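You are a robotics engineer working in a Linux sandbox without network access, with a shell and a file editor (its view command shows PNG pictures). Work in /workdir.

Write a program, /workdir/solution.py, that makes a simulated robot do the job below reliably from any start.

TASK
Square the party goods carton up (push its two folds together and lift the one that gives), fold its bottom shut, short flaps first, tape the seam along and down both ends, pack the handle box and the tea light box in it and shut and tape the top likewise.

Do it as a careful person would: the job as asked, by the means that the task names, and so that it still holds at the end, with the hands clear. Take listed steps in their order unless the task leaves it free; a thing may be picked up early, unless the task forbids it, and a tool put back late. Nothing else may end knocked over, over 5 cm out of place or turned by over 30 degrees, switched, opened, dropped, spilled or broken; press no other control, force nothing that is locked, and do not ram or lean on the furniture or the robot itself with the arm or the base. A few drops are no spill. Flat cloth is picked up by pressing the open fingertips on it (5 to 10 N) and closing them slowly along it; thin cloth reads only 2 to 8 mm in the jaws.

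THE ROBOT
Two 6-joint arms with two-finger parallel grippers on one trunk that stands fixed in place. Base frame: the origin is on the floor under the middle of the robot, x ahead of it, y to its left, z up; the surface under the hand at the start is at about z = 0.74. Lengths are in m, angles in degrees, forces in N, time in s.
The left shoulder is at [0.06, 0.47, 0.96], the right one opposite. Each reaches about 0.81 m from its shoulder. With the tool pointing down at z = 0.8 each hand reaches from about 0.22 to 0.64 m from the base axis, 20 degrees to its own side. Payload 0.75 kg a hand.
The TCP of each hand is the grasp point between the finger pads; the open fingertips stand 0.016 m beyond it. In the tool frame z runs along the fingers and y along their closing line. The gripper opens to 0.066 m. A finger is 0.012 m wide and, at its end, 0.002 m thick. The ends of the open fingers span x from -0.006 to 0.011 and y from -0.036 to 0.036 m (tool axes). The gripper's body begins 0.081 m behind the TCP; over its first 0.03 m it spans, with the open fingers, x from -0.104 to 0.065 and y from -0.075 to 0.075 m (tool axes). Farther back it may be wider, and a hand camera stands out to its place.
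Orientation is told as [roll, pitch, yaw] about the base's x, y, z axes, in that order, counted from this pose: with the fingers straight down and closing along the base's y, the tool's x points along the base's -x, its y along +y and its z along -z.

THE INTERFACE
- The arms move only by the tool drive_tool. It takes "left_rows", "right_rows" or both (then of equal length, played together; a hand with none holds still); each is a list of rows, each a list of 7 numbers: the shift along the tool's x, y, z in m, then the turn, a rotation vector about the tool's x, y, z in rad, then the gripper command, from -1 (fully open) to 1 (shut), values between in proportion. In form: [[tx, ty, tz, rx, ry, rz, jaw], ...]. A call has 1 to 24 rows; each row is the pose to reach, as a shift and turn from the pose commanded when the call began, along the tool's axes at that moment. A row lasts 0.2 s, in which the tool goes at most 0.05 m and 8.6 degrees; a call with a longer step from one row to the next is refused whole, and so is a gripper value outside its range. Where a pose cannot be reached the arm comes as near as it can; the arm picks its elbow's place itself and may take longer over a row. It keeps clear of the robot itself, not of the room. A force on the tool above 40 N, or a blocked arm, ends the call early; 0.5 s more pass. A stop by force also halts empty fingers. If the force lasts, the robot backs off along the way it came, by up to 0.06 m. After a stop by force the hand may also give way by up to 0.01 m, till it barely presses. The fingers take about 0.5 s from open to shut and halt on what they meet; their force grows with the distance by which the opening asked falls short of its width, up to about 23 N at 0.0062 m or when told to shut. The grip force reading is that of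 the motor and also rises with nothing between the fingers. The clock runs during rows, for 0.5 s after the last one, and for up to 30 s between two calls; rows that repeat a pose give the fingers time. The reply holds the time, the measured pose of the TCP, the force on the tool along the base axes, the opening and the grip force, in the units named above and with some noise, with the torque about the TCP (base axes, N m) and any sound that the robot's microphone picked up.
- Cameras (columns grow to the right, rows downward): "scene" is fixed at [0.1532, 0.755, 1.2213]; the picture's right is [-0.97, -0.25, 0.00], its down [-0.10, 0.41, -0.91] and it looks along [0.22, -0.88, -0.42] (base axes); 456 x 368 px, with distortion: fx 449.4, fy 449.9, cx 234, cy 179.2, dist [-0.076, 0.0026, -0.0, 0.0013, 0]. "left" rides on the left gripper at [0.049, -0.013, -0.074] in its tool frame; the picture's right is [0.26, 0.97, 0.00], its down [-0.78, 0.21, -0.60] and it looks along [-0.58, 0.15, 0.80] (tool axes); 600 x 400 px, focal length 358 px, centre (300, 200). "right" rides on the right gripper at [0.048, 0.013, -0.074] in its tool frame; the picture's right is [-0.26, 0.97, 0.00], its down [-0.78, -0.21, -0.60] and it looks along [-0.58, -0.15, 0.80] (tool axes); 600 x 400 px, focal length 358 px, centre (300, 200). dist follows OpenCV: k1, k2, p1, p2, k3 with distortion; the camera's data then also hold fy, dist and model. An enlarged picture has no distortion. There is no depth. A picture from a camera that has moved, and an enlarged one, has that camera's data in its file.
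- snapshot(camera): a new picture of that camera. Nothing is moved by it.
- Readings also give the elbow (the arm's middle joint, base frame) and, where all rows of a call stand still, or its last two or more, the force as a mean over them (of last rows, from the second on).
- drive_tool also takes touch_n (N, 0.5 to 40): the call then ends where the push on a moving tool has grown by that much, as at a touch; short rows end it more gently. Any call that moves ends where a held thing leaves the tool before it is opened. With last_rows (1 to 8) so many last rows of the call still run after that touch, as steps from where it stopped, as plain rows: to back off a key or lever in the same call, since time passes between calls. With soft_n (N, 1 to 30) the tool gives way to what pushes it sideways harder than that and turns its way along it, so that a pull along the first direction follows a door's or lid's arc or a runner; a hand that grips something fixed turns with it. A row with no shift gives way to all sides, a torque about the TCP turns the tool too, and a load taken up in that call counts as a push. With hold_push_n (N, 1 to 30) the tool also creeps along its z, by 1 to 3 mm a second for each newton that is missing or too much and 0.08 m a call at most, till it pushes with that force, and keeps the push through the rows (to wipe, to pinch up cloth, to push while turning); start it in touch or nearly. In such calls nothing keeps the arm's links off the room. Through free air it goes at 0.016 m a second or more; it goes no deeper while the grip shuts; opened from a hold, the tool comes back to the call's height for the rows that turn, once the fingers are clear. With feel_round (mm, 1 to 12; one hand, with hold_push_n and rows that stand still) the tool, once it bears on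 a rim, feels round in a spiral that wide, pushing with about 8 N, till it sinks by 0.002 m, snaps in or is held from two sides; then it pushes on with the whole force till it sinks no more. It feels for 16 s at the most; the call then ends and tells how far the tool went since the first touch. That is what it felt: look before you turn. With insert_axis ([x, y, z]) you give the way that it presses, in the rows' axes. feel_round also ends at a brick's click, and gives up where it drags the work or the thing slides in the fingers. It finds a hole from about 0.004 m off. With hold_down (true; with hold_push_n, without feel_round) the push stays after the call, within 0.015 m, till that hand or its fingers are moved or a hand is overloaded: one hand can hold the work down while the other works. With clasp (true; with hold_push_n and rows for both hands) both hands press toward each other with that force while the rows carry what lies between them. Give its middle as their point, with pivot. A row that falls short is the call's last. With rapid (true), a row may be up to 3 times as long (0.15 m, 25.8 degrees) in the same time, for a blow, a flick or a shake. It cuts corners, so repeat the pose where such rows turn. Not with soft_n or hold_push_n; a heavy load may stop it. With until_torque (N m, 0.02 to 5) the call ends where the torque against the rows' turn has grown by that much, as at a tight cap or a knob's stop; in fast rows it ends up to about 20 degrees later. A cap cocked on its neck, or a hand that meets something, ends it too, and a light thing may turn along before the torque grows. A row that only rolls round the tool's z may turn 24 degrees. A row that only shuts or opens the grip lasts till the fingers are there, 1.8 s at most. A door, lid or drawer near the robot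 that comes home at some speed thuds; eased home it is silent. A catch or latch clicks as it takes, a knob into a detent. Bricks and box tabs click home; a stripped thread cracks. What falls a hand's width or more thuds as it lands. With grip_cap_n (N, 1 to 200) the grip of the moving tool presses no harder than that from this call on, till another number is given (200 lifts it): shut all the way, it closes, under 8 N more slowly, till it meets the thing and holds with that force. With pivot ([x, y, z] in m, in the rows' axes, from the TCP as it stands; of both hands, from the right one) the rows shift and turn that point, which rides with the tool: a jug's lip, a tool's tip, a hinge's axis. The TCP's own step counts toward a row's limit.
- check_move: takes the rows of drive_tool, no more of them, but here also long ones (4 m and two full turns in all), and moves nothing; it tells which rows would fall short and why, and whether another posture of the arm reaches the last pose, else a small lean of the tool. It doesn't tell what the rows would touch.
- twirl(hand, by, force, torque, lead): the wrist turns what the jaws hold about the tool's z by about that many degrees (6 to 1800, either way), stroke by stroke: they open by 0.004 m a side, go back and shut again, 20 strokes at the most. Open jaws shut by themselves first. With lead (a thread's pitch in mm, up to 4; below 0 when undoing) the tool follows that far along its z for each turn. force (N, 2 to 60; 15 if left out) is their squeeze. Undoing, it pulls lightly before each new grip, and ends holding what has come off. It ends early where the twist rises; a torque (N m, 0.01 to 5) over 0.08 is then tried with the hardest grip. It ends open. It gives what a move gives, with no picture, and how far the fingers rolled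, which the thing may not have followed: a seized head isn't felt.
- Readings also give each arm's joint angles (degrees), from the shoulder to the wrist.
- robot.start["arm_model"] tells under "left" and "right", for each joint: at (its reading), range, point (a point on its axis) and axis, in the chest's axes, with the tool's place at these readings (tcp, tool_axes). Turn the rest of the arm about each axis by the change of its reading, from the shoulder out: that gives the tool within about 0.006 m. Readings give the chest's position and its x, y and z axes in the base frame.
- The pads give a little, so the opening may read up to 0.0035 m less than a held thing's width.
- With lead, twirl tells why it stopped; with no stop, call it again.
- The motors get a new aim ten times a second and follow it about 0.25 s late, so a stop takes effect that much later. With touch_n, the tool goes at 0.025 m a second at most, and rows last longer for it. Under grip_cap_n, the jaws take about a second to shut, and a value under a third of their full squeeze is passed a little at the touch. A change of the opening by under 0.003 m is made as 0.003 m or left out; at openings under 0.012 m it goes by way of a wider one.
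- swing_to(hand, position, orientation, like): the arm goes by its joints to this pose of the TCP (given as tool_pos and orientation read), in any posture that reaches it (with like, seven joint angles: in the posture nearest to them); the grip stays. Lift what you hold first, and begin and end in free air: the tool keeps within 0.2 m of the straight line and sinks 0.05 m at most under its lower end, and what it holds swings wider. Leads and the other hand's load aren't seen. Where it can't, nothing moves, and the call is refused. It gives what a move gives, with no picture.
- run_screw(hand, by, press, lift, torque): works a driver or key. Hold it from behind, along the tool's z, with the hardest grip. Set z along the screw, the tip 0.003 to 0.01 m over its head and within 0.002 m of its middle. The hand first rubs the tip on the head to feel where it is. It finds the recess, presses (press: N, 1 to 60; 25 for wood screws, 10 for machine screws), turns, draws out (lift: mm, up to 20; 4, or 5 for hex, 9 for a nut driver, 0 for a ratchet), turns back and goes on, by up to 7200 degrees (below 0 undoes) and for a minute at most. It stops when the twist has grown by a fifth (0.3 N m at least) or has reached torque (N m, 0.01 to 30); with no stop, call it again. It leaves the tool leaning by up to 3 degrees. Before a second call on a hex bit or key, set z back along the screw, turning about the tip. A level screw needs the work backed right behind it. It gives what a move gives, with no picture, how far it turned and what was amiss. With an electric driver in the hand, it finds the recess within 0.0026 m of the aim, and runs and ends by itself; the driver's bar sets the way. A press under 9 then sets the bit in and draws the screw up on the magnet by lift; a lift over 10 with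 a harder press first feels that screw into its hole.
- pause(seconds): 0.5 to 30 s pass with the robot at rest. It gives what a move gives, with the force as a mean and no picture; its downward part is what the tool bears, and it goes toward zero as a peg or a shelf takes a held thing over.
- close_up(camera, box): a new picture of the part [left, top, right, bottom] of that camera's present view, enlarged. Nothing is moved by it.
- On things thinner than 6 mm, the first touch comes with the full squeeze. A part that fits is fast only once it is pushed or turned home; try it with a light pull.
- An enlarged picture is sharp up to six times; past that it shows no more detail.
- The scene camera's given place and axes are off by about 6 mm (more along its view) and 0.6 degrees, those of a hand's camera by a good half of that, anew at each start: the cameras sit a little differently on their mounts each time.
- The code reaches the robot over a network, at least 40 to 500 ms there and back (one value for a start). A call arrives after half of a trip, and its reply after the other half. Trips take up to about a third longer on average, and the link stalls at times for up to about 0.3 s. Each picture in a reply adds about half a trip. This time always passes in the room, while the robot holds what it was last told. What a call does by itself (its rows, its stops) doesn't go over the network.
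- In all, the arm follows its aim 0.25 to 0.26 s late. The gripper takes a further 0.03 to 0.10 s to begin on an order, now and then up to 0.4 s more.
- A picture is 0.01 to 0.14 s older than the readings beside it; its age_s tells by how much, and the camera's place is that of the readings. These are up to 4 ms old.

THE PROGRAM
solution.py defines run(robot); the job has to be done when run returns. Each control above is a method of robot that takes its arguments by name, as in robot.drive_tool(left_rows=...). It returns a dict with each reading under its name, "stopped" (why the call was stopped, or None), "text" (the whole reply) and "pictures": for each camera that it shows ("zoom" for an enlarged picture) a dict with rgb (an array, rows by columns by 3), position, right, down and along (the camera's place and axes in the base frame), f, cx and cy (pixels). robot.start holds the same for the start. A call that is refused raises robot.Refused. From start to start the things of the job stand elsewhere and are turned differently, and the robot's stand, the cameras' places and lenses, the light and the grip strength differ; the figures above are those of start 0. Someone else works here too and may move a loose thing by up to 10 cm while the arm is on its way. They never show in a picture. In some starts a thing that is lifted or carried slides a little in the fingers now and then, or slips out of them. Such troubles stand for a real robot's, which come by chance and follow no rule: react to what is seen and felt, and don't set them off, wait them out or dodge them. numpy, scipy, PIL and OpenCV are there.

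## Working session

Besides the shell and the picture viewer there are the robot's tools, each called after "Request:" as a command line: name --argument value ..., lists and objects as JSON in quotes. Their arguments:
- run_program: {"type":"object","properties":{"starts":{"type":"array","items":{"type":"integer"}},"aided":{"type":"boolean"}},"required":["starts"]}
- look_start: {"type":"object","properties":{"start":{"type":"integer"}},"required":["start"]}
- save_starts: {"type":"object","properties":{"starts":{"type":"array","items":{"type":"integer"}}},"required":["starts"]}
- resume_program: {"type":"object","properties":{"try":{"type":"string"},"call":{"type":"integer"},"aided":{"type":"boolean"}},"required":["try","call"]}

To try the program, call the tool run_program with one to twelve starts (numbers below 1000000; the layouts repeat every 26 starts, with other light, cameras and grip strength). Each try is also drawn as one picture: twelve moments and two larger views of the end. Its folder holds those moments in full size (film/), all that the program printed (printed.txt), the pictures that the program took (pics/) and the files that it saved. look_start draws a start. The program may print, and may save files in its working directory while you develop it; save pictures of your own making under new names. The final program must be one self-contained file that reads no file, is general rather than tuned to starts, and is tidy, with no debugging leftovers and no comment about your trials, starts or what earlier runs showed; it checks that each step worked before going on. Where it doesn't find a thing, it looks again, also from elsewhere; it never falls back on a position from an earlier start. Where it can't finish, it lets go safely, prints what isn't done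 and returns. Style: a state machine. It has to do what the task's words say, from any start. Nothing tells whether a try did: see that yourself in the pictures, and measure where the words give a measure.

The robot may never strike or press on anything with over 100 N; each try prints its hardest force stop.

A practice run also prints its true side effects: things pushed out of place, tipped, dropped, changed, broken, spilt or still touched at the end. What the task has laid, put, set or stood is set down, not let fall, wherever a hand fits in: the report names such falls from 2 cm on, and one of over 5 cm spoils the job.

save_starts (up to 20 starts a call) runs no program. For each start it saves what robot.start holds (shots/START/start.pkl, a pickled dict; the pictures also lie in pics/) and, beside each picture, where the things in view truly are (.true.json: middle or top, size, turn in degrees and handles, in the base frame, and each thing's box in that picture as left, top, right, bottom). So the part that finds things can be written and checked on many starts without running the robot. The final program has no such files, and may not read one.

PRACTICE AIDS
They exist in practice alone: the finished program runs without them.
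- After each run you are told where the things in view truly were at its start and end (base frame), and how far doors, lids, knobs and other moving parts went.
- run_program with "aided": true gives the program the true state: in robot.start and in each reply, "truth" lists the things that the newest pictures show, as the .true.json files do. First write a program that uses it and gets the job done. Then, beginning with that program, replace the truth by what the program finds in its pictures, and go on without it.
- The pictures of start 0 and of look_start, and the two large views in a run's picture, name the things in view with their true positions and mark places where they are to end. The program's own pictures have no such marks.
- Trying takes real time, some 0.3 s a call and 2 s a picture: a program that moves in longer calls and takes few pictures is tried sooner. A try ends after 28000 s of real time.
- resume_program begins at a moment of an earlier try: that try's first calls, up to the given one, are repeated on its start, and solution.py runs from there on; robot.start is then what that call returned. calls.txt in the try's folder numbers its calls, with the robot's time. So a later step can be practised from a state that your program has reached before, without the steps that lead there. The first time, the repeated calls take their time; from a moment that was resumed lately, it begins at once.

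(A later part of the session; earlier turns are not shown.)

View /workdir/view/scenes0.png

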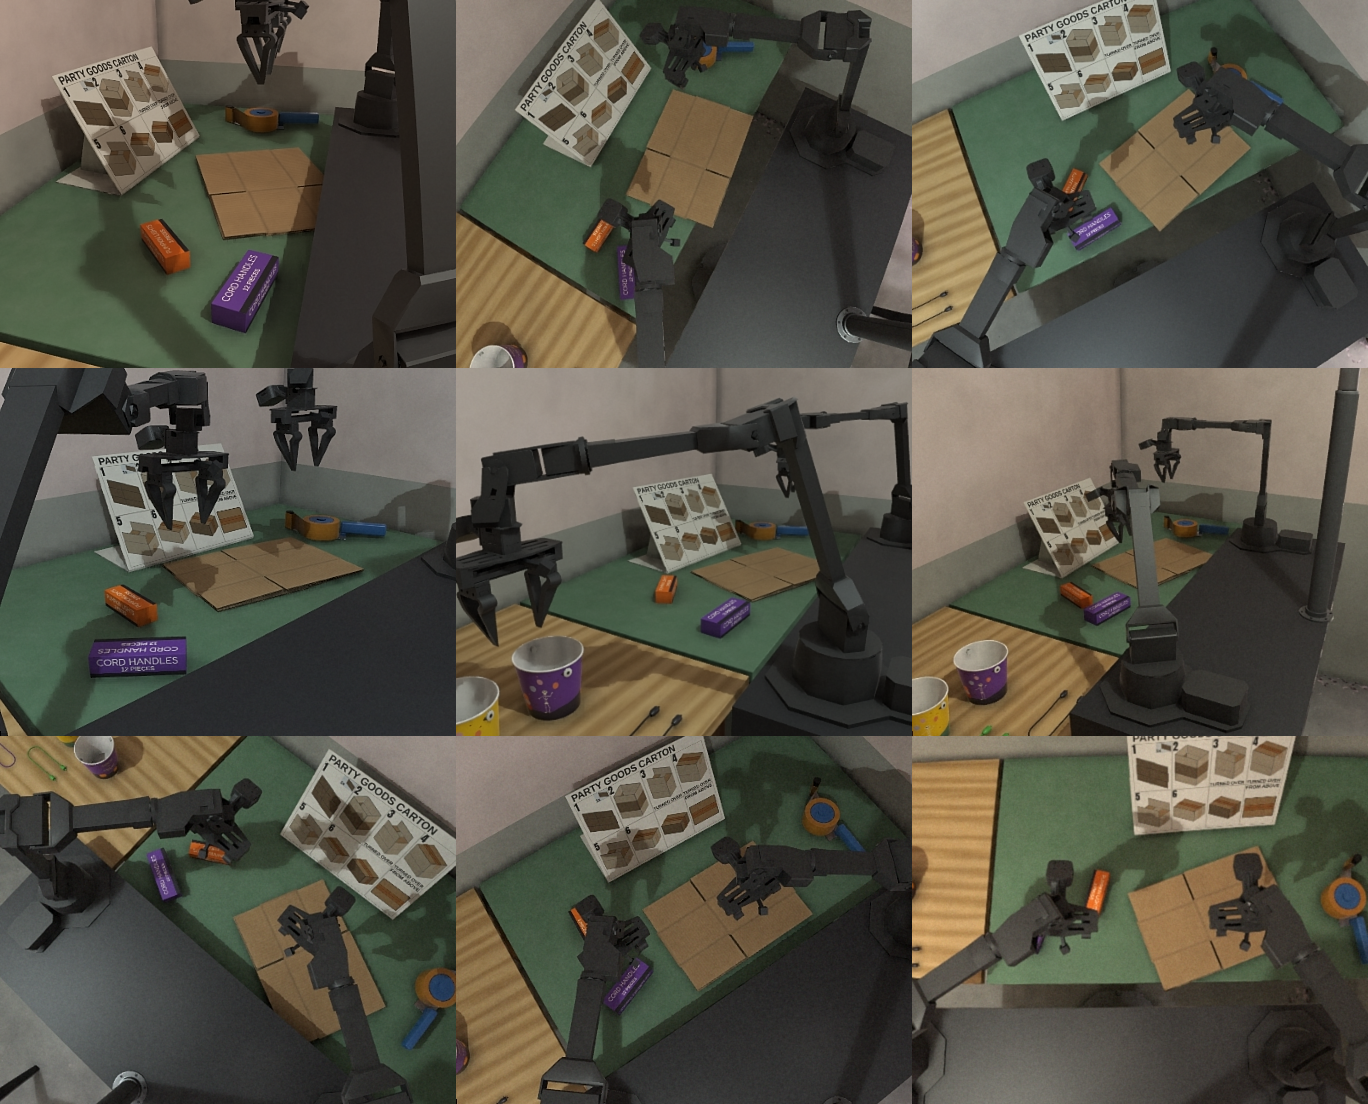

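View /workdir/view/scenes9.png

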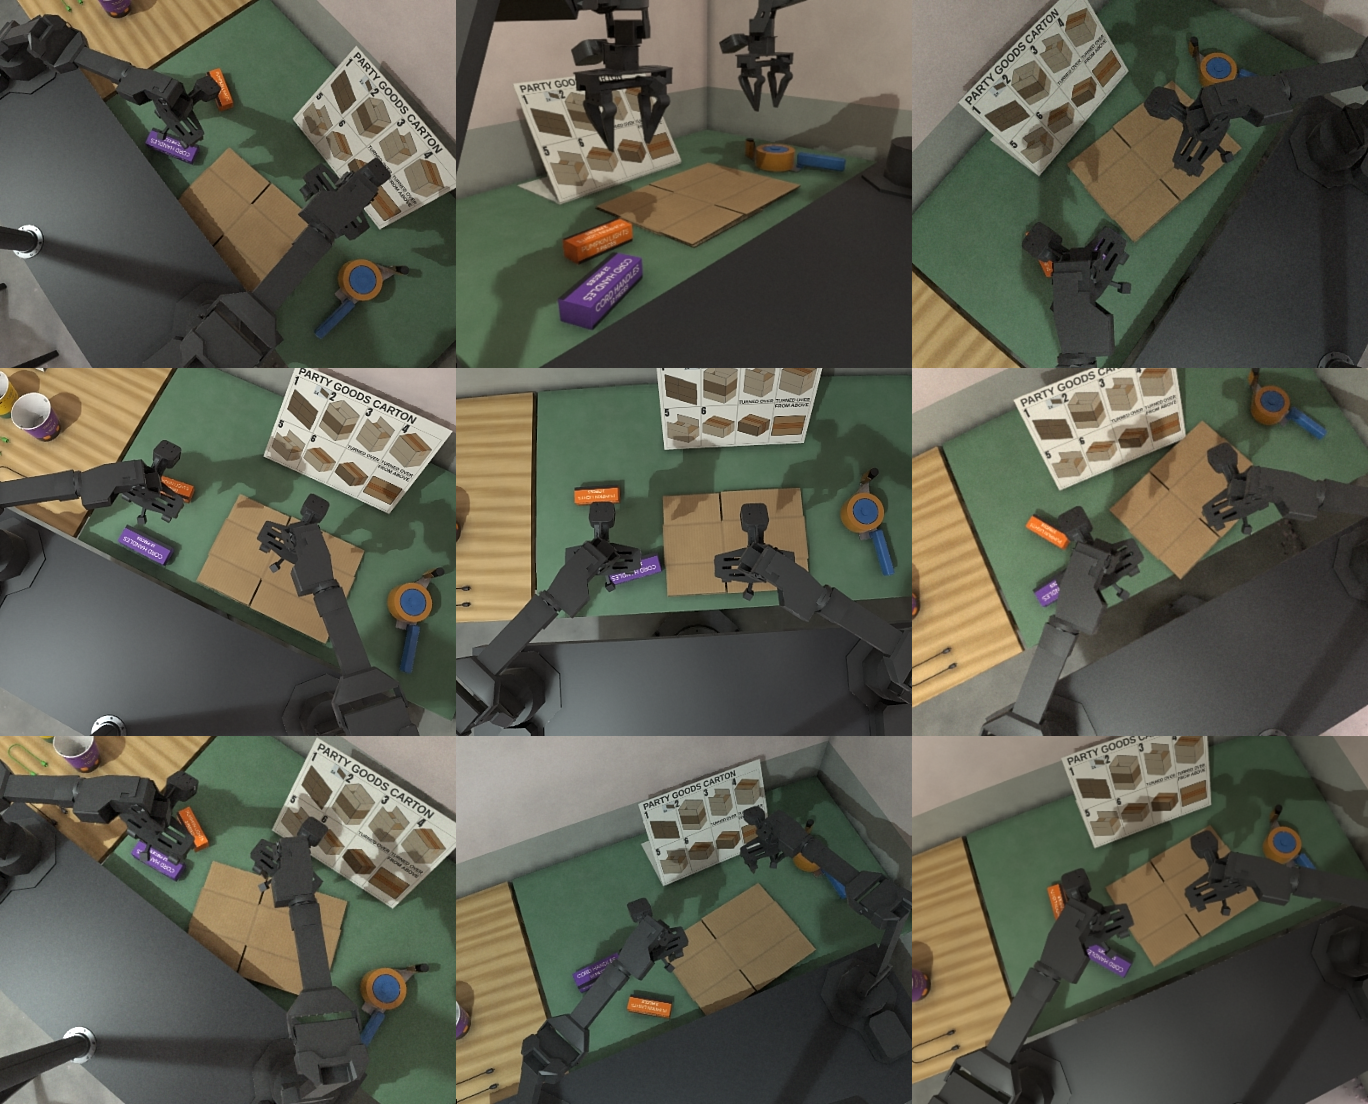

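View /workdir/view/scenes18.png

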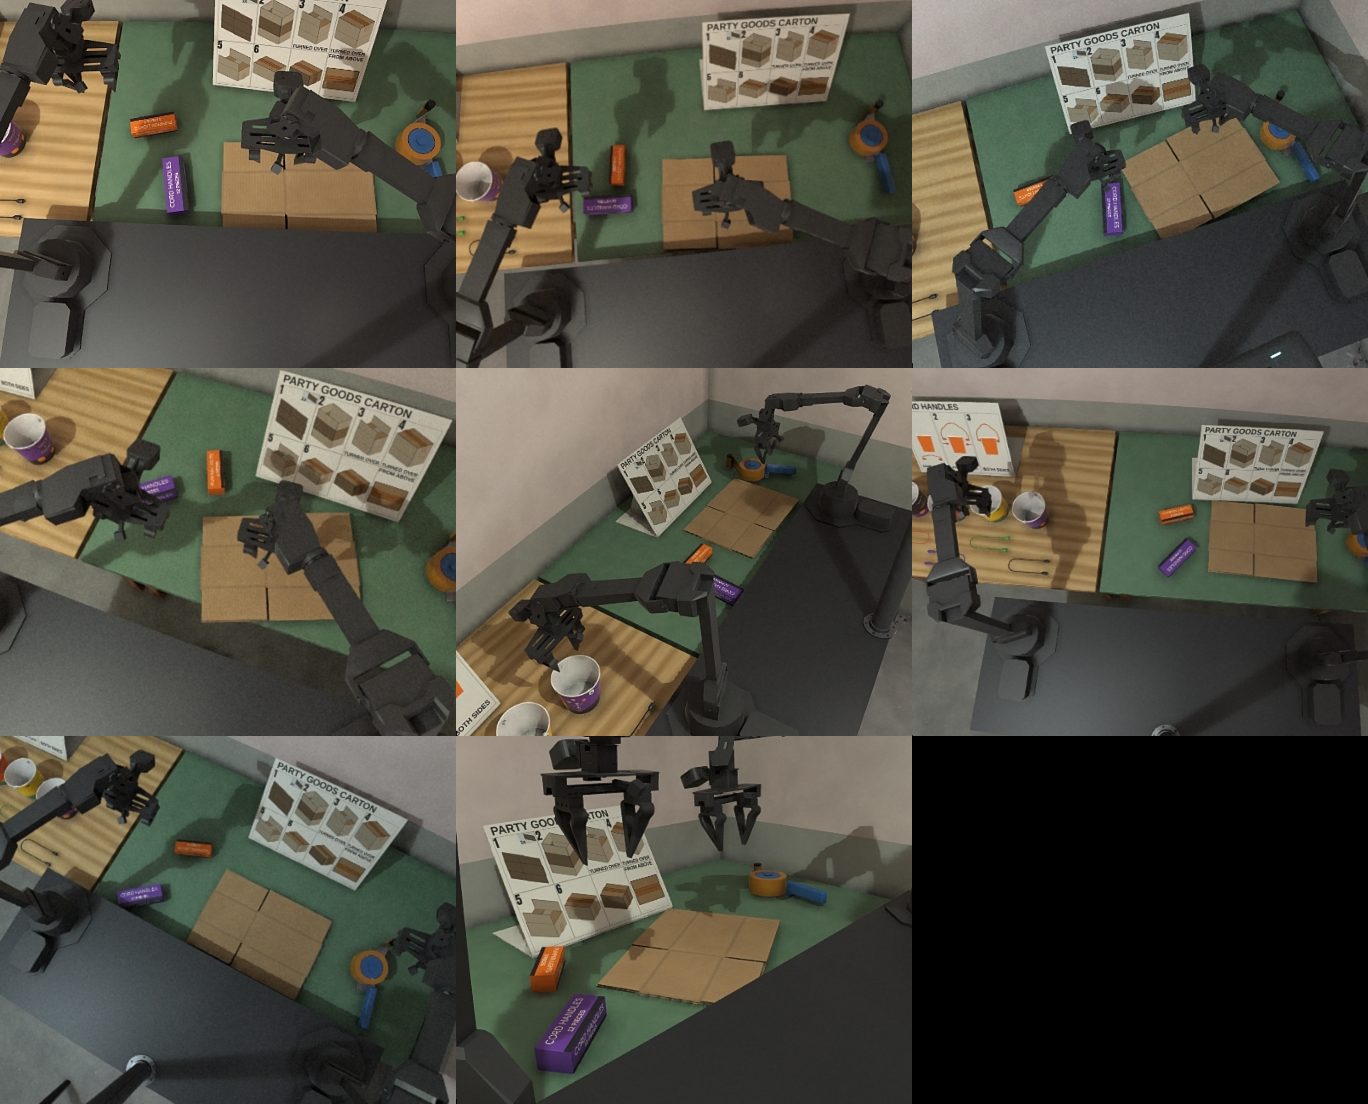

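```bash
cd /workdir; cat > solution.py <<'E'
import numpy as np
def run(robot):
    r=robot.close_up(camera='scene',box=[195,0,365,100])
    r=robot.close_up(camera='scene',box=[360,85,456,215])
    r=robot.close_up(camera='scene',box=[190,105,370,245])
    print(r['text'])
    print({k:(v if k!='rgb' else v.shape) for k,v in r['pictures']['zoom'].items()})
    print([a for a in dir(robot) if not a.startswith('_')])
    print(robot.start.get('truth'))
E
```

```text
(no output)
```

Request:
run_program --starts '[13]' --aided true

```text
start 13: the program ran to its end; ended at 0 s after 3 calls; force stops 0; side effects: none; picture: runs/003_start13/film.png
truly, at the start (base frame, m): party goods carton middle [0.43, -0.03, 0.742], turned -90.0 degrees; handle box middle [0.366, 0.178, 0.759], turned 103.0 degrees; party goods carton inside top [0.375, -0.03, 0.828], turned -90.0 degrees; tea light box middle [0.586, 0.275, 0.758], turned 90.0 degrees; party goods carton back bottom flap middle [0.326, -0.2, 0.752], turned to 0.0 degrees (shut 90.0, open 0.0); party goods carton front bottom flap middle [0.326, -0.03, 0.742], turned to 0.0 degrees (shut 90.0, open 0.0); party goods carton left bottom flap middle [0.33, 0.005, 0.749], turned to 0.0 degrees (shut 90.0, open 0.0); party goods carton left wall middle [0.43, 0.005, 0.749], turned to 2.0 degrees (shut 90.0, open 0.0); party goods carton back wall middle [0.43, -0.2, 0.752], turned to 178.0 degrees (shut 90.0, open 0.0); party goods carton left top flap middle [0.53, 0.005, 0.749], turned to 0.0 degrees (shut 90.0, open 0.0); party goods carton back top flap middle [0.534, -0.2, 0.752], turned to 0.0 degrees (shut 90.0, open 0.0); party goods carton front top flap middle [0.534, -0.03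, 0.742], turned to 0.0 degrees (shut 90.0, open 0.0)
truly, at the end (base frame, m): party goods carton middle [0.43, -0.03, 0.742], turned -90.0 degrees; handle box middle [0.366, 0.178, 0.759], turned 103.0 degrees; party goods carton inside top [0.375, -0.03, 0.828], turned -90.0 degrees; tea light box middle [0.586, 0.275, 0.758], turned 90.0 degrees; party goods carton back bottom flap middle [0.326, -0.2, 0.752], turned to 0.0 degrees (shut 90.0, open 0.0); party goods carton front bottom flap middle [0.326, -0.03, 0.742], turned to 0.0 degrees (shut 90.0, open 0.0); party goods carton left bottom flap middle [0.33, 0.005, 0.749], turned to 0.0 degrees (shut 90.0, open 0.0); party goods carton left wall middle [0.43, 0.005, 0.749], turned to 2.0 degrees (shut 90.0, open 0.0); party goods carton back wall middle [0.43, -0.2, 0.752], turned to 178.0 degrees (shut 90.0, open 0.0); party goods carton left top flap middle [0.53, 0.005, 0.749], turned to 0.0 degrees (shut 90.0, open 0.0); party goods carton back top flap middle [0.534, -0.2, 0.752], turned to 0.0 degrees (shut 90.0, open 0.0); party goods carton front top flap middle [0.534, -0.03, 0.742], turned to 0.0 degrees (shut 90.0, open 0.0)
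truly, parts that move: party goods carton back bottom flap turns from 90 (shut) to 0 (open) degrees: 0 at the start, 0 to 0 on the way, 0 at the end; party goods carton front bottom flap turns from 90 (shut) to 0 (open) degrees: 0 at the start, 0 to 0 on the way, 0 at the end; party goods carton left bottom flap turns from 90 (shut) to 0 (open) degrees: 0 at the start, 0 to 0 on the way, 0 at the end; party goods carton left wall turns from 90 (shut) to 0 (open) degrees: 2 at the start, 2 to 2 on the way, 2 at the end; party goods carton back wall turns from 90 (shut) to 0 (open) degrees: 178 at the start, 178 to 178 on the way, 178 at the end; party goods carton left top flap turns from 90 (shut) to 0 (open) degrees: 0 at the start, 0 to 0 on the way, 0 at the end; party goods carton back top flap turns from 90 (shut) to 0 (open) degrees: 0 at the start, 0 to 0 on the way, 0 at the end; party goods carton front top flap turns from 90 (shut) to 0 (open) degrees: 0 at the start, 0 to 0 on the way, 0 at the end
 -0.9977,  0.    ]), 'down': array([-0.9888,  0.0678, -0.1328]), 'along': array([ 0.1325, -0.0091, -0.9911]), 'f': 935.6, 'cx': 110.9, 'cy': 196.8, 'age_s': 0.033, 'rgb': (373, 456, 3)}
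['Refused', 'start']
[{'name': 'party goods carton', 'centre': [0.43, -0.03, 0.742], 'size': [0.24, 0.121, 0.004], 'yaw': -90.0, 'tilt': 0, 'foot_top_z': [0.74, 0.743]}, {'name': 'handle box', 'centre': [0.366, 0.178, 0.759], 'size': [0.15, 0.055, 0.038], 'yaw': 103.0, 'tilt': 0, 'foot_top_z': [0.74, 0.778]}, {'name': 'party goods carton inside', 'top': [0.375, -0.03, 0.828], 'size': [0.228, 0.158], 'yaw': -90.0}, {'name': 'tea light box', 'centre': [0.586, 0.275, 0.758], 'size': [0.125, 0.045, 0.036], 'yaw': 90.0, 'tilt': 0, 'foot_top_z': [0.74, 0.776]}, {'name': 'party goods carton back bottom flap', 'centre': [0.326, -0.2, 0.752], 'handles': [[0.291, -0.239, 0.752]], 'moves': 'turns', 'axis': [0.0, -1.0, 0.0], 'pivot': [0.369, -0.2, 0.752], 'now': 0.0, 'shut_open': [90.0, 0.0]}, {'name': 'party goods carton front bottom flap', 'centre': [0.326, -0.03, 0.742], 'handles': [[0.291, 0.009, 0.742]], 'moves': 'turns', 'axis': [0.0, 1.0, 0.0], 'pivot': [0.369, -0.03, 0.742], 'now': 0.0, 'shut_open': [90.0, 0.0]}, {'name': 'party goods carton left bottom flap', 'centre': [0.33, 0.005, 0.749], 'handles': [[0.295, -0.022, 0.75]], 'moves': 'turns', 'axis': [0.0, -1.0, 0.03], 'pivot': [0.373, 0.005, 0.749], 'now': 0.0, 'shut_open': [90.0, 0.0]}, {'name': 'party goods carton left wall', 'centre': [0.43, 0.005, 0.749], 'moves': 'turns', 'axis': [-1.0, 0.0, 0.0], 'pivot': [0.43, -0.08, 0.75], 'now': 2.0, 'shut_open': [90.0, 0.0]}, {'name': 'party goods carton back wall', 'centre': [0.43, -0.2, 0.752], 'moves': 'turns', 'axis': [-1.0, 0.0, 0.0], 'pivot': [0.43, -0.32, 0.75], 'now': 178.0, 'shut_open': [90.0, 0.0]}, {'name': 'party goods carton left top flap', 'centre': [0.53, 0.005, 0.749], 'handles': [[0.565, 0.005, 0.749]], 'moves': 'turns', 'axis': [0.0, 1.0, -0.03], 'pivot': [0.487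, 0.005, 0.749], 'now': 0.0, 'shut_open': [90.0, 0.0]}, {'name': 'party goods carton back top flap', 'centre': [0.534, -0.2, 0.752], 'handles': [[0.569, -0.2, 0.752]], 'moves': 'turns', 'axis': [0.0, 1.0, 0.0], 'pivot': [0.491, -0.2, 0.752], 'now': 0.0, 'shut_open': [90.0, 0.0]}, {'name': 'party goods carton front top flap', 'centre': [0.534, -0.03, 0.742], 'handles': [[0.569, -0.03, 0.742]], 'moves': 'turns', 'axis': [0.0, -1.0, 0.0], 'pivot': [0.491, -0.03, 0.742], 'now': 0.0, 'shut_open': [90.0, 0.0]}]
```

```bash
cd /workdir; ls -R runs | head -50; cat runs/003_start13/calls.txt; cat runs/003_start13/printed.txt | head -30; python3 -c "
from PIL import Image
import glob
fs=sorted(glob.glob('runs/003_start13/pics/*zoom.png'))
print(fs)
ims=[Image.open(f) for f in fs]
ims=[i.resize((i.width*2,i.height*2),Image.LANCZOS) for i in ims]
W=Image.new('RGB',(max(ims[0].width,ims[2].width)+ims[1].width,ims[0].height+ims[2].height))
W.paste(ims[0],(0,0));W.paste(ims[2],(0,ims[0].height));W.paste(ims[1],(ims[0].width,0))
W.save('view/a.png')
"
```

```text
runs:
003_start13

runs/003_start13:
calls.txt
film
film.png
pics
printed.txt
solution.py

runs/003_start13/film:
00_0s.png
01_0s.png
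02_0s.png
03_0s.png
04_0s.png
05_0s.png
06_0s.png
07_0s.png
08_0s.png
09_0s.png
10_0s.png
11_0s.png

runs/003_start13/pics:
000_left.json
000_left.png
000_right.json
000_right.png
000_scene.json
000_scene.png
001_zoom.json
001_zoom.png
002_zoom.json
002_zoom.png
003_zoom.json
003_zoom.png
1 0.1 s close_up
2 0.2 s close_up
3 0.4 s close_up
2.51 times; it has an f, cx and cy of its own
{'position': array([0.2864, 0.0237, 1.7917]), 'right': array([-0.0685, -0.9977,  0.    ]), 'down': array([-0.9888,  0.0678, -0.1328]), 'along': array([ 0.1325, -0.0091, -0.9911]), 'f': 935.6, 'cx': 110.9, 'cy': 196.8, 'age_s': 0.033, 'rgb': (373, 456, 3)}
['Refused', 'start']
[{'name': 'party goods carton', 'centre': [0.43, -0.03, 0.742], 'size': [0.24, 0.121, 0.004], 'yaw': -90.0, 'tilt': 0, 'foot_top_z': [0.74, 0.743]}, {'name': 'handle box', 'centre': [0.366, 0.178, 0.759], 'size': [0.15, 0.055, 0.038], 'yaw': 103.0, 'tilt': 0, 'foot_top_z': [0.74, 0.778]}, {'name': 'party goods carton inside', 'top': [0.375, -0.03, 0.828], 'size': [0.228, 0.158], 'yaw': -90.0}, {'name': 'tea light box', 'centre': [0.586, 0.275, 0.758], 'size': [0.125, 0.045, 0.036], 'yaw': 90.0, 'tilt': 0, 'foot_top_z': [0.74, 0.776]}, {'name': 'party goods carton back bottom flap', 'centre': [0.326, -0.2, 0.752], 'handles': [[0.291, -0.239, 0.752]], 'moves': 'turns', 'axis': [0.0, -1.0, 0.0], 'pivot': [0.369, -0.2, 0.752], 'now': 0.0, 'shut_open': [90.0, 0.0]}, {'name': 'party goods carton front bottom flap', 'centre': [0.326, -0.03, 0.742], 'handles': [[0.291, 0.009, 0.742]], 'moves': 'turns', 'axis': [0.0, 1.0, 0.0], 'pivot': [0.369, -0.03, 0.742], 'now': 0.0, 'shut_open': [90.0, 0.0]}, {'name': 'party goods carton left bottom flap', 'centre': [0.33, 0.005, 0.749], 'handles': [[0.295, -0.022, 0.75]], 'moves': 'turns',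 'axis': [0.0, -1.0, 0.03], 'pivot': [0.373, 0.005, 0.749], 'now': 0.0, 'shut_open': [90.0, 0.0]}, {'name': 'party goods carton left wall', 'centre': [0.43, 0.005, 0.749], 'moves': 'turns', 'axis': [-1.0, 0.0, 0.0], 'pivot': [0.43, -0.08, 0.75], 'now': 2.0, 'shut_open': [90.0, 0.0]}, {'name': 'party goods carton back wall', 'centre': [0.43, -0.2, 0.752], 'moves': 'turns', 'axis': [-1.0, 0.0, 0.0], 'pivot': [0.43, -0.32, 0.75], 'now': 178.0, 'shut_open': [90.0, 0.0]}, {'name': 'party goods carton left top flap', 'centre': [0.53, 0.005, 0.749], 'handles': [[0.565, 0.005, 0.749]], 'moves': 'turns', 'axis': [0.0, 1.0, -0.03], 'pivot': [0.487, 0.005, 0.749], 'now': 0.0, 'shut_open': [90.0, 0.0]}, {'name': 'party goods carton back top flap', 'centre': [0.534, -0.2, 0.752], 'handles': [[0.569, -0.2, 0.752]], 'moves': 'turns', 'axis': [0.0, 1.0, 0.0], 'pivot': [0.491, -0.2, 0.752], 'now': 0.0, 'shut_open': [90.0, 0.0]}, {'name': 'party goods carton front top flap', 'centre': [0.534, -0.03, 0.742], 'handles': [[0.569, -0.03, 0.742]], 'moves': 'turns', 'axis': [0.0, -1.0, 0.0], 'pivot': [0.491, -0.03, 0.742], 'now': 0.0, 'shut_open': [90.0, 0.0]}]
['runs/003_start13/pics/001_zoom.png', 'runs/003_start13/pics/002_zoom.png', 'runs/003_start13/pics/003_zoom.png']
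```

View /workdir/view/a.png

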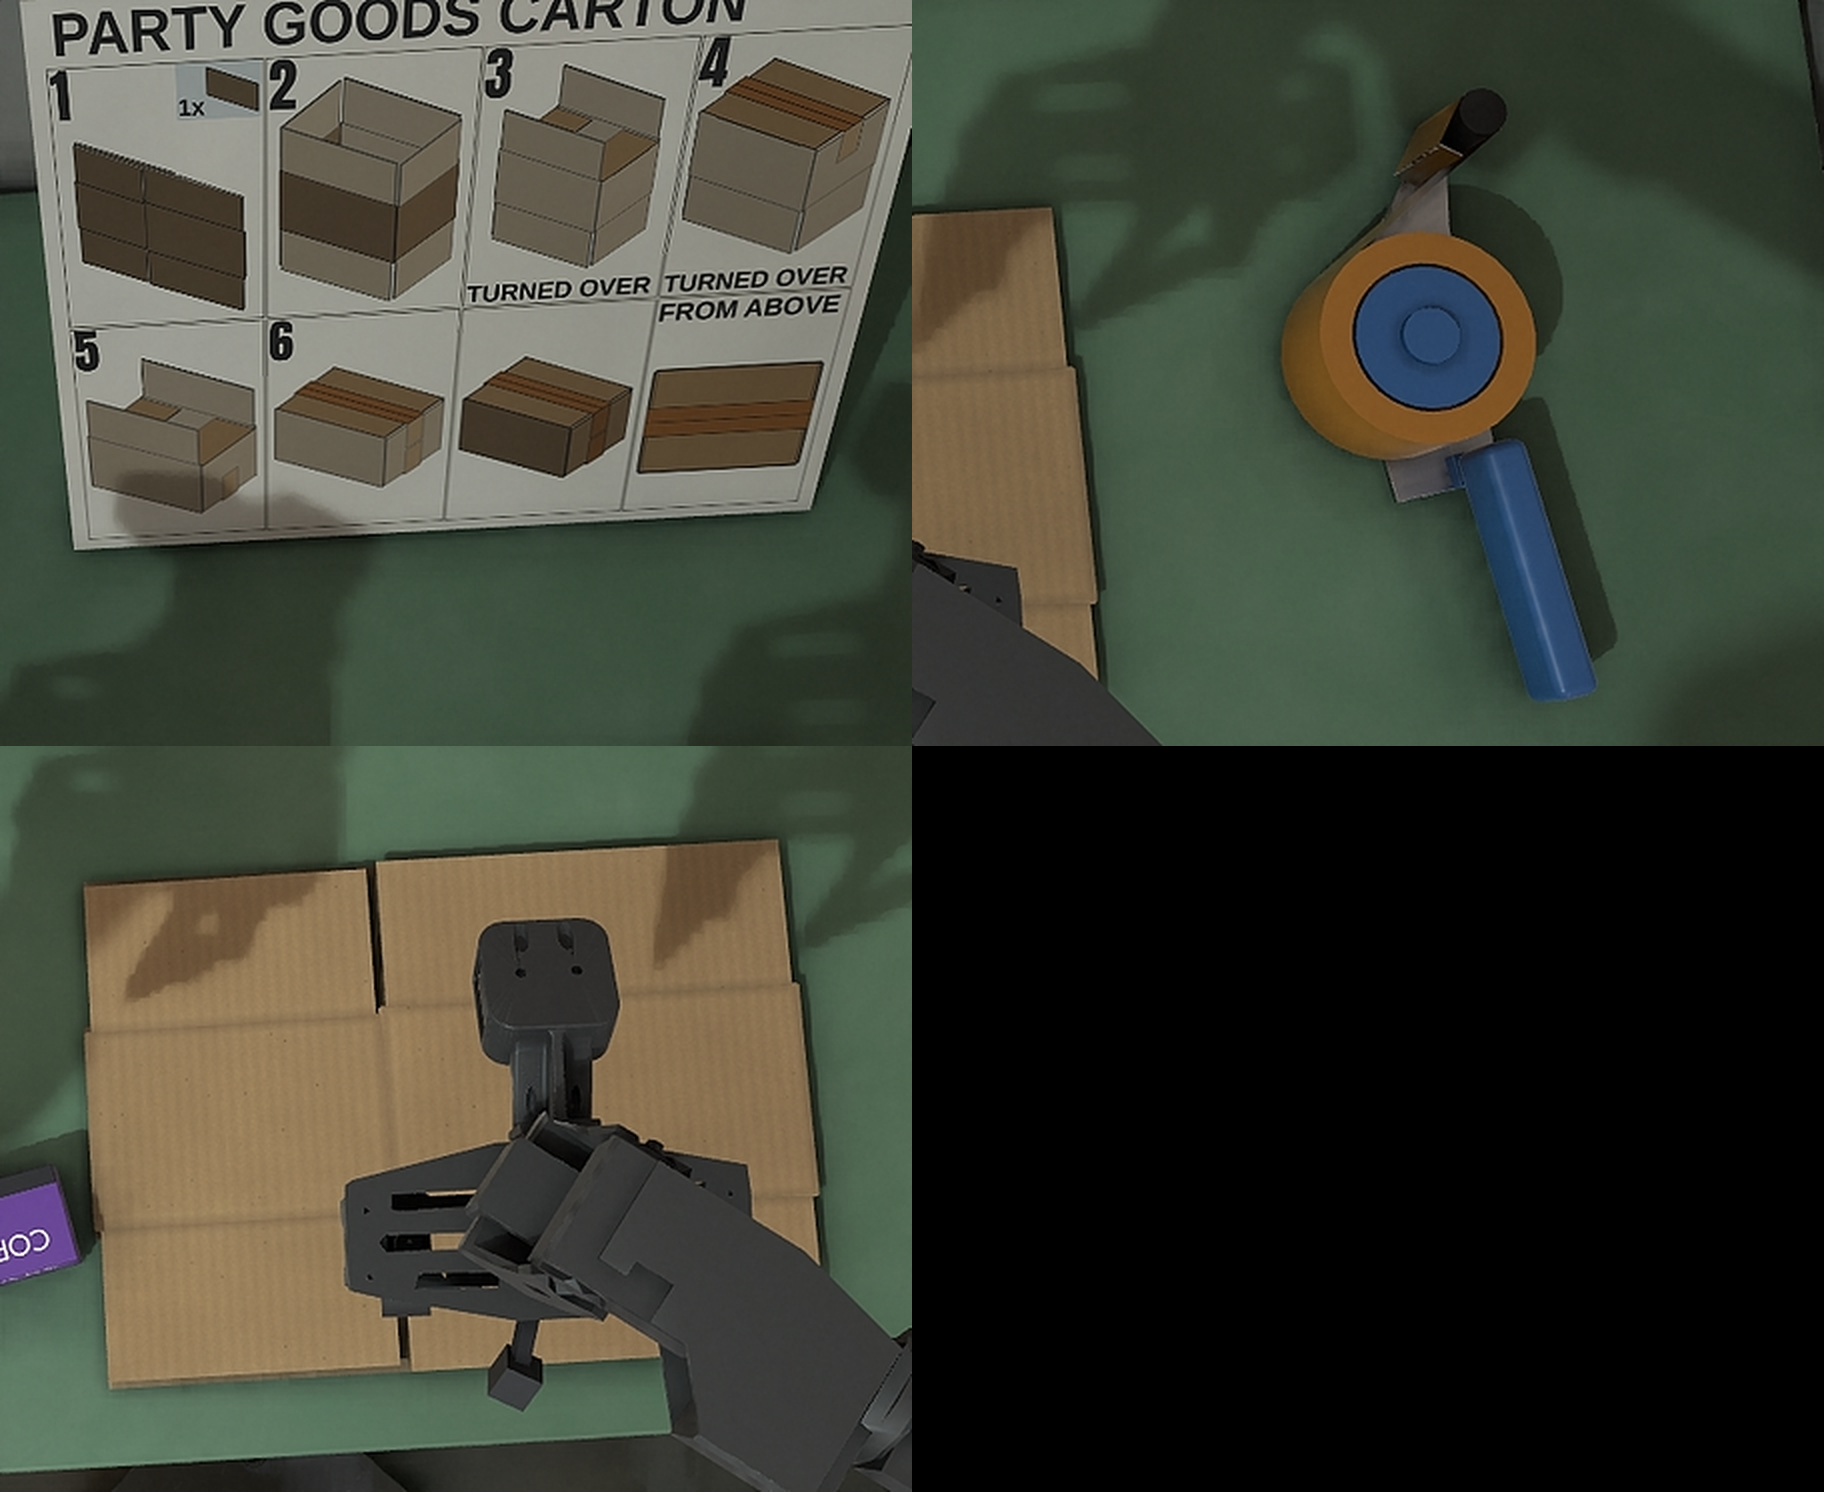

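```bash
cd /workdir; cat > lib.py <<'E'
import numpy as np, math
from scipy.spatial.transform import Rotation as Rot
np.set_printoptions(precision=4, suppress=True, linewidth=170)
R0=np.diag([-1.,1.,-1.])
SH={'left':np.array([0.06,0.47,0.96]),'right':np.array([0.06,-0.47,0.96])}
SG={'left':-1.,'right':1.}
LO=np.array([-175,-104,2,-175,-105,-175.]);HI=np.array([175,70,178,175,126,175.])
def V(*a): return np.array(a,float)
def unit(v): v=np.asarray(v,float); return v/np.linalg.norm(v)
def rot(axis,deg): return Rot.from_rotvec(unit(axis)*math.radians(deg)).as_matrix()
def Rx(d): return rot((1,0,0),d)
def Ry(d): return rot((0,1,0),d)
def Rz(d): return rot((0,0,1),d)
def rv(R): return Rot.from_matrix(R).as_rotvec()
def rpy2R(o): return Rot.from_euler('xyz',o,degrees=True).as_matrix()@R0
def R2rpy(R): return Rot.from_matrix(R@R0).as_euler('xyz',degrees=True)
def frame(z,y=None,x=None):
    z=unit(z)
    if y is not None:
        y=np.asarray(y,float); y=unit(y-z*(y@z)); x=np.cross(y,z)
    else:
        x=np.asarray(x,float); x=unit(x-z*(x@z)); y=np.cross(z,x)
    return np.column_stack([x,y,z])
L1=math.hypot(0.3,0.06);A1=math.degrees(math.atan2(0.06,0.3));L2=0.3;L3=0.1997
RT=np.array([[0,0,1.],[0,1,0],[-1,0,0]])
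def fk(h,q):
    s=SG[h]
    Ra=Rz(s*q[0]); e=SH[h]+Ra@Ry(q[1]+A1)@V(0,0,L1)
    Rb=Ra@Ry(q[1]+q[2]-90); w=e+Rb@V(L2,0,0)
    Rc=Rb@Rx(s*q[3])@Ry(q[4])@Rx(s*q[5])
    return w+Rc@V(L3,0,0),Rc@RT,e,w
def ik(h,p,R):
    s=SG[h]; w=p-R[:,2]*L3-SH[h]
    r=math.hypot(w[0],w[1]); d=np.linalg.norm(w)
    if d>L1+L2-1e-4 or d<0.05: return []
    q0=s*math.degrees(math.atan2(w[1],w[0]))
    a=math.degrees(math.acos((L1*L1+d*d-L2*L2)/(2*L1*d)))
    b=math.degrees(math.acos((L1*L1+L2*L2-d*d)/(2*L1*L2)))
    q1=math.degrees(math.atan2(r,w[2]))-a-A1; q2=180-b+A1
    M=(Rz(s*q0)@Ry(q1+q2-90)).T@R@RT.T
    out=[]
    for sg in (1,-1):
        q4=sg*math.degrees(math.acos(np.clip(M[0,0],-1,1)))
        q3=math.degrees(math.atan2(sg*M[1,0],-sg*M[2,0])); q5=math.degrees(math.atan2(sg*M[0,1],sg*M[0,2]))
        out.append(V(q0,q1,q2,s*q3,q4,s*q5))
    return out
def margin(q): return float(min((q-LO).min(),(HI-q).min()))
def q6(j): return V(j[0],j[1],j[3],j[4],j[5],j[6])
def q7(q): return [float(a) for a in (q[0],q[1],0,q[2],q[3],q[4],q[5])]
def jaw(w): return float(np.clip(1-2*w/0.066,-1,1))
class Bot:
    def __init__(s,robot,verbose=True):
        s.robot=robot; s.r=robot.start; s.v=verbose; s.n=0
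        s.cmd={h:s.pose(h) for h in SH}
        s.jaw={h:(-1. if s.r[h+'_width']>0.06 else 1.) for h in SH}
        s.truth={}; s.note(s.r)
    def note(s,r):
        if 'left_tool_pos' in r: s.r=r
        for t in r.get('truth') or []: s.truth[t['name'].replace('party goods ','')]=t
        return r
    def call(s,name,**k):
        s.n+=1
        return s.note(getattr(s.robot,name)(**k))
    def pose(s,h): return V(*s.r[h+'_tool_pos']),rpy2R(s.r[h+'_orientation'])
    def q(s,h): return q6(s.r[h+'_joint angles'])
    def F(s,h): return V(*s.r[h+'_wrist_force'])
    def show(s,hs,tag=''):
        for h in hs:
            p,R=s.pose(h); pc,Rc=s.cmd[h]
            print(f"[{s.n}] {tag} t={s.r['time_s']:.1f} {h[0]} p={p} dp={np.round((p-pc)*1e3,1)} dr={np.round(np.degrees(rv(R@Rc.T)),1)} F={s.F(h)} T={s.r[h+'_ft_torque']} w={s.r[h+'_width']} gf={s.r[h+'_gripper_force']} q={np.round(s.q(h)).astype(int)}",s.r.get('stopped') or '')
    def go(s,left=None,right=None,step=0.04,astep=7.,hold=0,tag='',**kw):
        """left/right: (p,R[,jaw]) or a list of them; None entries keep."""
        W={h:(w if isinstance(w,list) else [w]) for h,w in (('left',left),('right',right)) if w is not None}
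        n=max(len(w) for w in W.values())
        cur={h:(s.cmd[h][0],s.cmd[h][1],s.jaw[h]) for h in W}; P={h:[] for h in W}
        for i in range(n):
            tg={};m=1
            for h,w in W.items():
                t=tuple(w[min(i,len(w)-1)])+(None,None)
                tg[h]=tuple(cur[h][k] if t[k] is None else t[k] for k in range(3))
                m=max(m,math.ceil(np.linalg.norm(tg[h][0]-cur[h][0])/step-1e-6),math.ceil(np.degrees(np.linalg.norm(rv(cur[h][1].T@tg[h][1])))/astep-1e-6))
            for h in W:
                a,b=cur[h],tg[h]; d=rv(a[1].T@b[1])
                for k in range(1,m+1): P[h].append((a[0]+(b[0]-a[0])*k/m,a[1]@Rot.from_rotvec(d*k/m).as_matrix(),b[2]))
                cur[h]=b
        for h in W: P[h]+= [P[h][-1]]*hold
        N=len(next(iter(P.values())))
        for i in range(0,N,24):
            a={}
            for h in W:
                p0,Rc=s.cmd[h]
                a[h+'_rows']=[[*map(float,Rc.T@(p-p0)),*map(float,rv(Rc.T@R)),float(j)] for p,R,j in P[h][i:i+24]]
            r=s.call('drive_tool',**a,**kw)
            for h in W:
                p,R,j=P[h][min(i+24,N)-1]; s.cmd[h]=(p,R); s.jaw[h]=j
            if r['stopped']:
                if s.v: s.show(W,tag+' STOP')
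                for h in W: s.cmd[h]=s.pose(h)
                return r
        if s.v: s.show(W,tag)
        return r
    def swing(s,h,p,R,like=None,tag='swing'):
        k={} if like is None else {'like':q7(like)}
        r=s.call('swing_to',hand=h,position=[float(a) for a in p],orientation=[float(a) for a in R2rpy(R)],**k)
        s.cmd[h]=(np.array(p,float),R)
        if s.v: s.show([h],tag)
        return r
    def snap(s,c): return s.call('snapshot',camera=c)['pictures'][c]
    def zoom(s,c,box): return s.call('close_up',camera=c,box=[int(b) for b in box])['pictures']['zoom']
E
python3 - <<'E'
import pickle,sys
sys.path.insert(0,'/workdir')
from lib import *
for k in (0,4,23):
  s=pickle.load(open(f'/workdir/shots/{k}/start.pkl','rb'))
  for h in SH:
    q=q6(s[h+'_joint angles']); p,R,e,w=fk(h,q)
    print(h,p-s[h+'_tool_pos'],R2rpy(R),s[h+'_orientation'],e-s[h+'_elbow'],ik(h,p,R),q)
E
cat > solution.py <<'E'
import sys; sys.path.insert(0,'/workdir')
from lib import *
import os,time
def run(robot):
    print(os.getcwd())
    b=Bot(robot); b.show(SH)
    t=time.time()
    r=b.go(right=(b.cmd['right'][0],None,None),hold=2)
    print(r['text'], list(r['pictures']), time.time()-t)
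    b.go(left=(V(0.3,0.3,1.05),R0),right=(V(0.35,-0.45,1.0),R0))
    b.snap('scene'); b.snap('right')
    g=V(*b.truth['blue tape gun']['centre']); print(b.truth['blue tape gun'])
    def view(cam,target,yaw):
        # camera looks at target from cam
        a=unit(target-cam)
        Ct=np.column_stack([[-0.26,0.97,0],[-0.78,-0.21,-0.6],[-0.58,-0.15,0.8]])
        rt=unit(np.cross(a,V(0,0,1))) if abs(a[2])<0.98 else Rz(yaw)@V(0,-1,0)
        rt=-rt if abs(a[2])<0.98 else -rt
        C=np.column_stack([rt,np.cross(a,rt),a])
        R=Rot.from_matrix(C@Ct.T).as_matrix()
        return cam-R@V(0.048,0.013,-0.074),R
    for dp,R in [(V(-0.05,0,0.13),R0),(V(0.05,0.0,0.13),Ry(30)@R0),(V(0.12,0.02,0.07),Ry(30)@R0),(V(0.1,0.1,0.05),Rz(-90)@R0),(V(0.08,-0.1,0.05),Rz(90)@R0),(V(-0.1,0.0,0.12),Ry(30)@R0)]:
        b.go(right=[(b.cmd['right'][0]+V(0,0,0.04),None),(g+dp+V(0,0,0.06),R),(g+dp,R)],hold=1)
        b.snap('right')
    print(time.time()-t)
E
```

```text
left [ 0.0005 -0.0004 -0.0004] [ 0.8738  0.4863 -0.2963] [0.8, 0.4, -0.3] [ 0.0007 -0.0008 -0.0002] [array([ 61.2,  21.9,  56.9,   0. , 102.2,  60.9]), array([  61.2,   21.9,   56.9, -180. , -102.2, -119.1])] [ 61.2  21.9  56.9   0.  102.2  60.9]
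right [ 0.0001  0.0007 -0.0003] [-0.6864  0.5821  0.2965] [-0.7, 0.5, 0.2] [-0.0001  0.0002  0.0002] [array([50. ,  4.6, 82.4,  0. , 93.9, 49.7]), array([  50. ,    4.6,   82.4, -180. ,  -93.9, -130.3])] [50.   4.6 82.4  0.  93.9 49.7]
left [0.0004 0.0003 0.0001] [-0.5809  0.6874  0.1965] [-0.6, 0.7, 0.3] [0.0008 0.0005 0.0001] [array([-40.4,  22.2,  74.1,  -0. ,  84.6, -40.2]), array([-40.4,  22.2,  74.1, 180. , -84.6, 139.8])] [-40.4  22.2  74.1   0.   84.6 -40.2]
right [ 0.0002  0.0002 -0.0003] [-0.4403  0.8098  0.2789] [-0.4, 0.7, 0.3] [ 0.0006  0.0003 -0.0001] [array([41.3, 10. , 85.6,  0.2, 85.3, 41. ]), array([  41.3,   10. ,   85.6, -179.8,  -85.3, -139. ])] [41.3 10.  85.6  0.2 85.3 41. ]
left [0.0002 0.0006 0.0001] [-0.6726  1.5613  0.0908] [-0.7, 1.5, 0.1] [ 0.0007  0.0008 -0.0001] [array([-23.4,   1.8,  90. ,  -0. ,  89.9, -23.3]), array([-23.4,   1.8,  90. , 180. , -89.9, 156.7])] [-23.4   1.8  90.    0.   89.9 -23.3]
right [ 0.0005  0.0003 -0.0003] [-0.2578  0.8681  0.2001] [-0.3, 0.8, 0.1] [ 0.0011  0.0004 -0.0003] [array([10.4,  4.9, 86.7, -0.1, 89.3, 10.2]), array([  10.4,    4.9,   86.7,  179.9,  -89.3, -169.8])] [10.4  4.9 86.7 -0.1 89.3 10.2]
```

Request:
run_program --starts '[17]' --aided true

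```text
start 17: the program ran to its end; ended at 30 s after 17 calls; force stops 0; side effects: none; picture: runs/004_start17/film.png
truly, at the start (base frame, m): party goods carton middle [0.404, -0.048, 0.742], turned -80.0 degrees; handle box middle [0.32, 0.164, 0.759], turned 39.0 degrees; party goods carton inside top [0.35, -0.057, 0.828], turned -80.0 degrees; tea light box middle [0.522, 0.239, 0.758], turned -4.0 degrees; party goods carton back bottom flap middle [0.33, -0.233, 0.752], turned to 0.0 degrees (shut 90.0, open 0.0); party goods carton front bottom flap middle [0.302, -0.065, 0.742], turned to 0.0 degrees (shut 90.0, open 0.0); party goods carton left bottom flap middle [0.3, -0.03, 0.749], turned to 0.0 degrees (shut 90.0, open 0.0); party goods carton back wall middle [0.433, -0.216, 0.752], turned to 178.0 degrees (shut 90.0, open 0.0); party goods carton left wall middle [0.398, -0.014, 0.749], turned to 2.0 degrees (shut 90.0, open 0.0); party goods carton back top flap middle [0.535, -0.198, 0.752], turned to 0.0 degrees (shut 90.0, open 0.0); party goods carton front top flap middle [0.507, -0.031, 0.742], turned to 0.0 degrees (shut 90.0, open 0.0); party goods carton left top flap middle [0.497, 0.003, 0.749], turned to 0.0 degrees (shut 90.0, open 0.0); blue tape gun middle [0.404, -0.501, 0.769], turned 10.0 degrees
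truly, at the end (base frame, m): party goods carton middle [0.404, -0.048, 0.742], turned -80.0 degrees; handle box middle [0.32, 0.164, 0.759], turned 39.0 degrees; party goods carton inside top [0.35, -0.057, 0.828], turned -80.0 degrees; tea light box middle [0.522, 0.239, 0.758], turned -4.0 degrees; blue tape gun middle [0.404, -0.501, 0.769], turned 10.0 degrees; party goods carton back bottom flap middle [0.33, -0.233, 0.752], turned to 0.0 degrees (shut 90.0, open 0.0); party goods carton back wall middle [0.433, -0.216, 0.752], turned to 178.0 degrees (shut 90.0, open 0.0); party goods carton back top flap middle [0.535, -0.198, 0.752], turned to 0.0 degrees (shut 90.0, open 0.0); party goods carton left wall middle [0.398, -0.014, 0.749], turned to 2.0 degrees (shut 90.0, open 0.0); party goods carton left bottom flap middle [0.3, -0.03, 0.749], turned to 0.0 degrees (shut 90.0, open 0.0)
truly, parts that move: party goods carton back bottom flap turns from 90 (shut) to 0 (open) degrees: 0 at the start, 0 to 0 on the way, 0 at the end; party goods carton front bottom flap turns from 90 (shut) to 0 (open) degrees: 0 at the start, 0 to 0 on the way, 0 at the end; party goods carton left bottom flap turns from 90 (shut) to 0 (open) degrees: 0 at the start, 0 to 0 on the way, 0 at the end; party goods carton back wall turns from 90 (shut) to 0 (open) degrees: 178 at the start, 178 to 178 on the way, 178 at the end; party goods carton left wall turns from 90 (shut) to 0 (open) degrees: 2 at the start, 2 to 2 on the way, 2 at the end; party goods carton back top flap turns from 90 (shut) to 0 (open) degrees: 0 at the start, 0 to 0 on the way, 0 at the end; party goods carton front top flap turns from 90 (shut) to 0 (open) degrees: 0 at the start, 0 to 0 on the way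, 0 at the end; party goods carton left top flap turns from 90 (shut) to 0 (open) degrees: 0 at the start, 0 to 0 on the way, 0 at the end
 0.3251 -0.1365  0.9938] dp=[0.1 0.  0. ] dr=[0. 0. 0.] F=[-0.1  0.5 -1.1] T=[0.11, -0.01, 0.01] w=0.0661 gf=0.1 q=[52 14 84  0 83 51] 
time_s: 1.2
left_tool_pos: [0.3244, 0.1404, 1.0377]
left_orientation: [0.8, 0.5, -0.2]
left_wrist_force: [-0.2, -0.5, 0.0]
left_mean force: [0.24, -0.19, 0.65]
left_ft_torque: [0.03, 0.11, -0.02]
left_width: 0.0661
left_gripper_force: 0.1
left_joint angles: [51.3, 13.1, 0.0, 77.1, 0.0, 90.8, 51.1]
left_elbow: [0.1389, 0.3721, 1.2391]
right_tool_pos: [0.3251, -0.1365, 0.9938]
right_orientation: [-0.7, 0.5, 0.2]
right_wrist_force: [-0.1, 0.5, -1.1]
right_mean force: [-0.4, -0.37, -0.48]
right_ft_torque: [0.11, -0.01, 0.01]
right_width: 0.0661
right_gripper_force: 0.1
right_joint angles: [51.5, 14.3, 0.0, 83.8, 0.0, 82.7, 51.3]
right_elbow: [0.1418, -0.367, 1.236]
right joints allow a turn about the tool's z of: [120.0, -220.0]
chest position: [-0.0003, -0.0, 0.96]
chest axes: [[1.0, 0.0, 0.0], [0.0, 1.0, 0.0], [0.0, 0.0, 1.0]] [] 0.7154924869537354
[2]  t=3.6 l p=[0.3022 0.2986 1.0501] dp=[ 2.2 -1.4  0.1] dr=[-0.4  0.1  0.1] F=[ 5.  -4.1  2.3] T=[0.05, -0.08, 0.01] w=0.0661 gf=0.0 q=[ 35 -12 105   0  87  35] 
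[2]  t=3.6 r p=[ 0.3514 -0.4474  0.9971] dp=[ 1.4  2.6 -2.9] dr=[ 0.6  0.6 -0.2] F=[6.8 0.3 2. ] T=[-0.05, 0.04, 0.02] w=0.0661 gf=0.0 q=[  4 -11 114   1  77   4] 
{'name': 'blue tape gun', 'centre': [0.404, -0.501, 0.769], 'size': [0.307, 0.125, 0.058], 'yaw': 10.0, 'tilt': 0, 'foot_top_z': [0.74, 0.798], 'handles': [[0.315, -0.534, 0.769]]}
[5]  t=6.5 r p=[ 0.3556 -0.4979  0.8998] dp=[1.6 3.1 0.8] dr=[ 0.9 -0.4 -0.2] F=[ 1.  -0.1  3.6] T=[-0.03, 0.21, 0.05] w=0.0661 gf=0.1 q=[ -6  -3 126   1  57  -6] 
[7]  t=9.4 r p=[ 0.4553 -0.4985  0.9018] dp=[1.3 2.5 2.8] dr=[ 1.  -0.4  0.1] F=[0.7 0.2 3.6] T=[0.11, 0.28, 0.0] w=0.0661 gf=0.0 q=[ -4  33  77  -1 100  -4] 
[9]  t=11.9 r p=[ 0.5255 -0.4802  0.8398] dp=[1.5 0.8 0.8] dr=[ 0.8 -0.2  0.1] F=[2.7 0.1 3. ] T=[-0.02, 0.21, -0.01] w=0.0661 gf=0.1 q=[ -1  53  52   0 104  -2] 
[11]  t=16.6 r p=[ 0.5056 -0.3981  0.8222] dp=[1.6 2.9 3.2] dr=[ 0.8 -0.1 -0.2] F=[1.5 0.3 3.1] T=[0.01, 0.23, -0.04] w=0.0661 gf=0.0 q=[ 9 30 94  1 56 98] 
[14]  t=24.5 r p=[ 0.4869 -0.5964  0.82  ] dp=[2.9 4.6 1. ] dr=[ 1.  -0.  -0.3] F=[1.5 0.8 2.9] T=[0.14, 0.23, -0.03] w=0.0661 gf=0.1 q=[ -17   30   95    1   55 -107] 
[16]  t=29.2 r p=[ 0.305  -0.4991  0.8898] dp=[1.  1.9 0.8] dr=[ 0.9 -0.3  0.2] F=[ 0.5 -0.2  3.2] T=[-0.01, 0.21, 0.01] w=0.0661 gf=0.0 q=[ -5   9 118  -2  82  -5] 
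19.06374216079712
```

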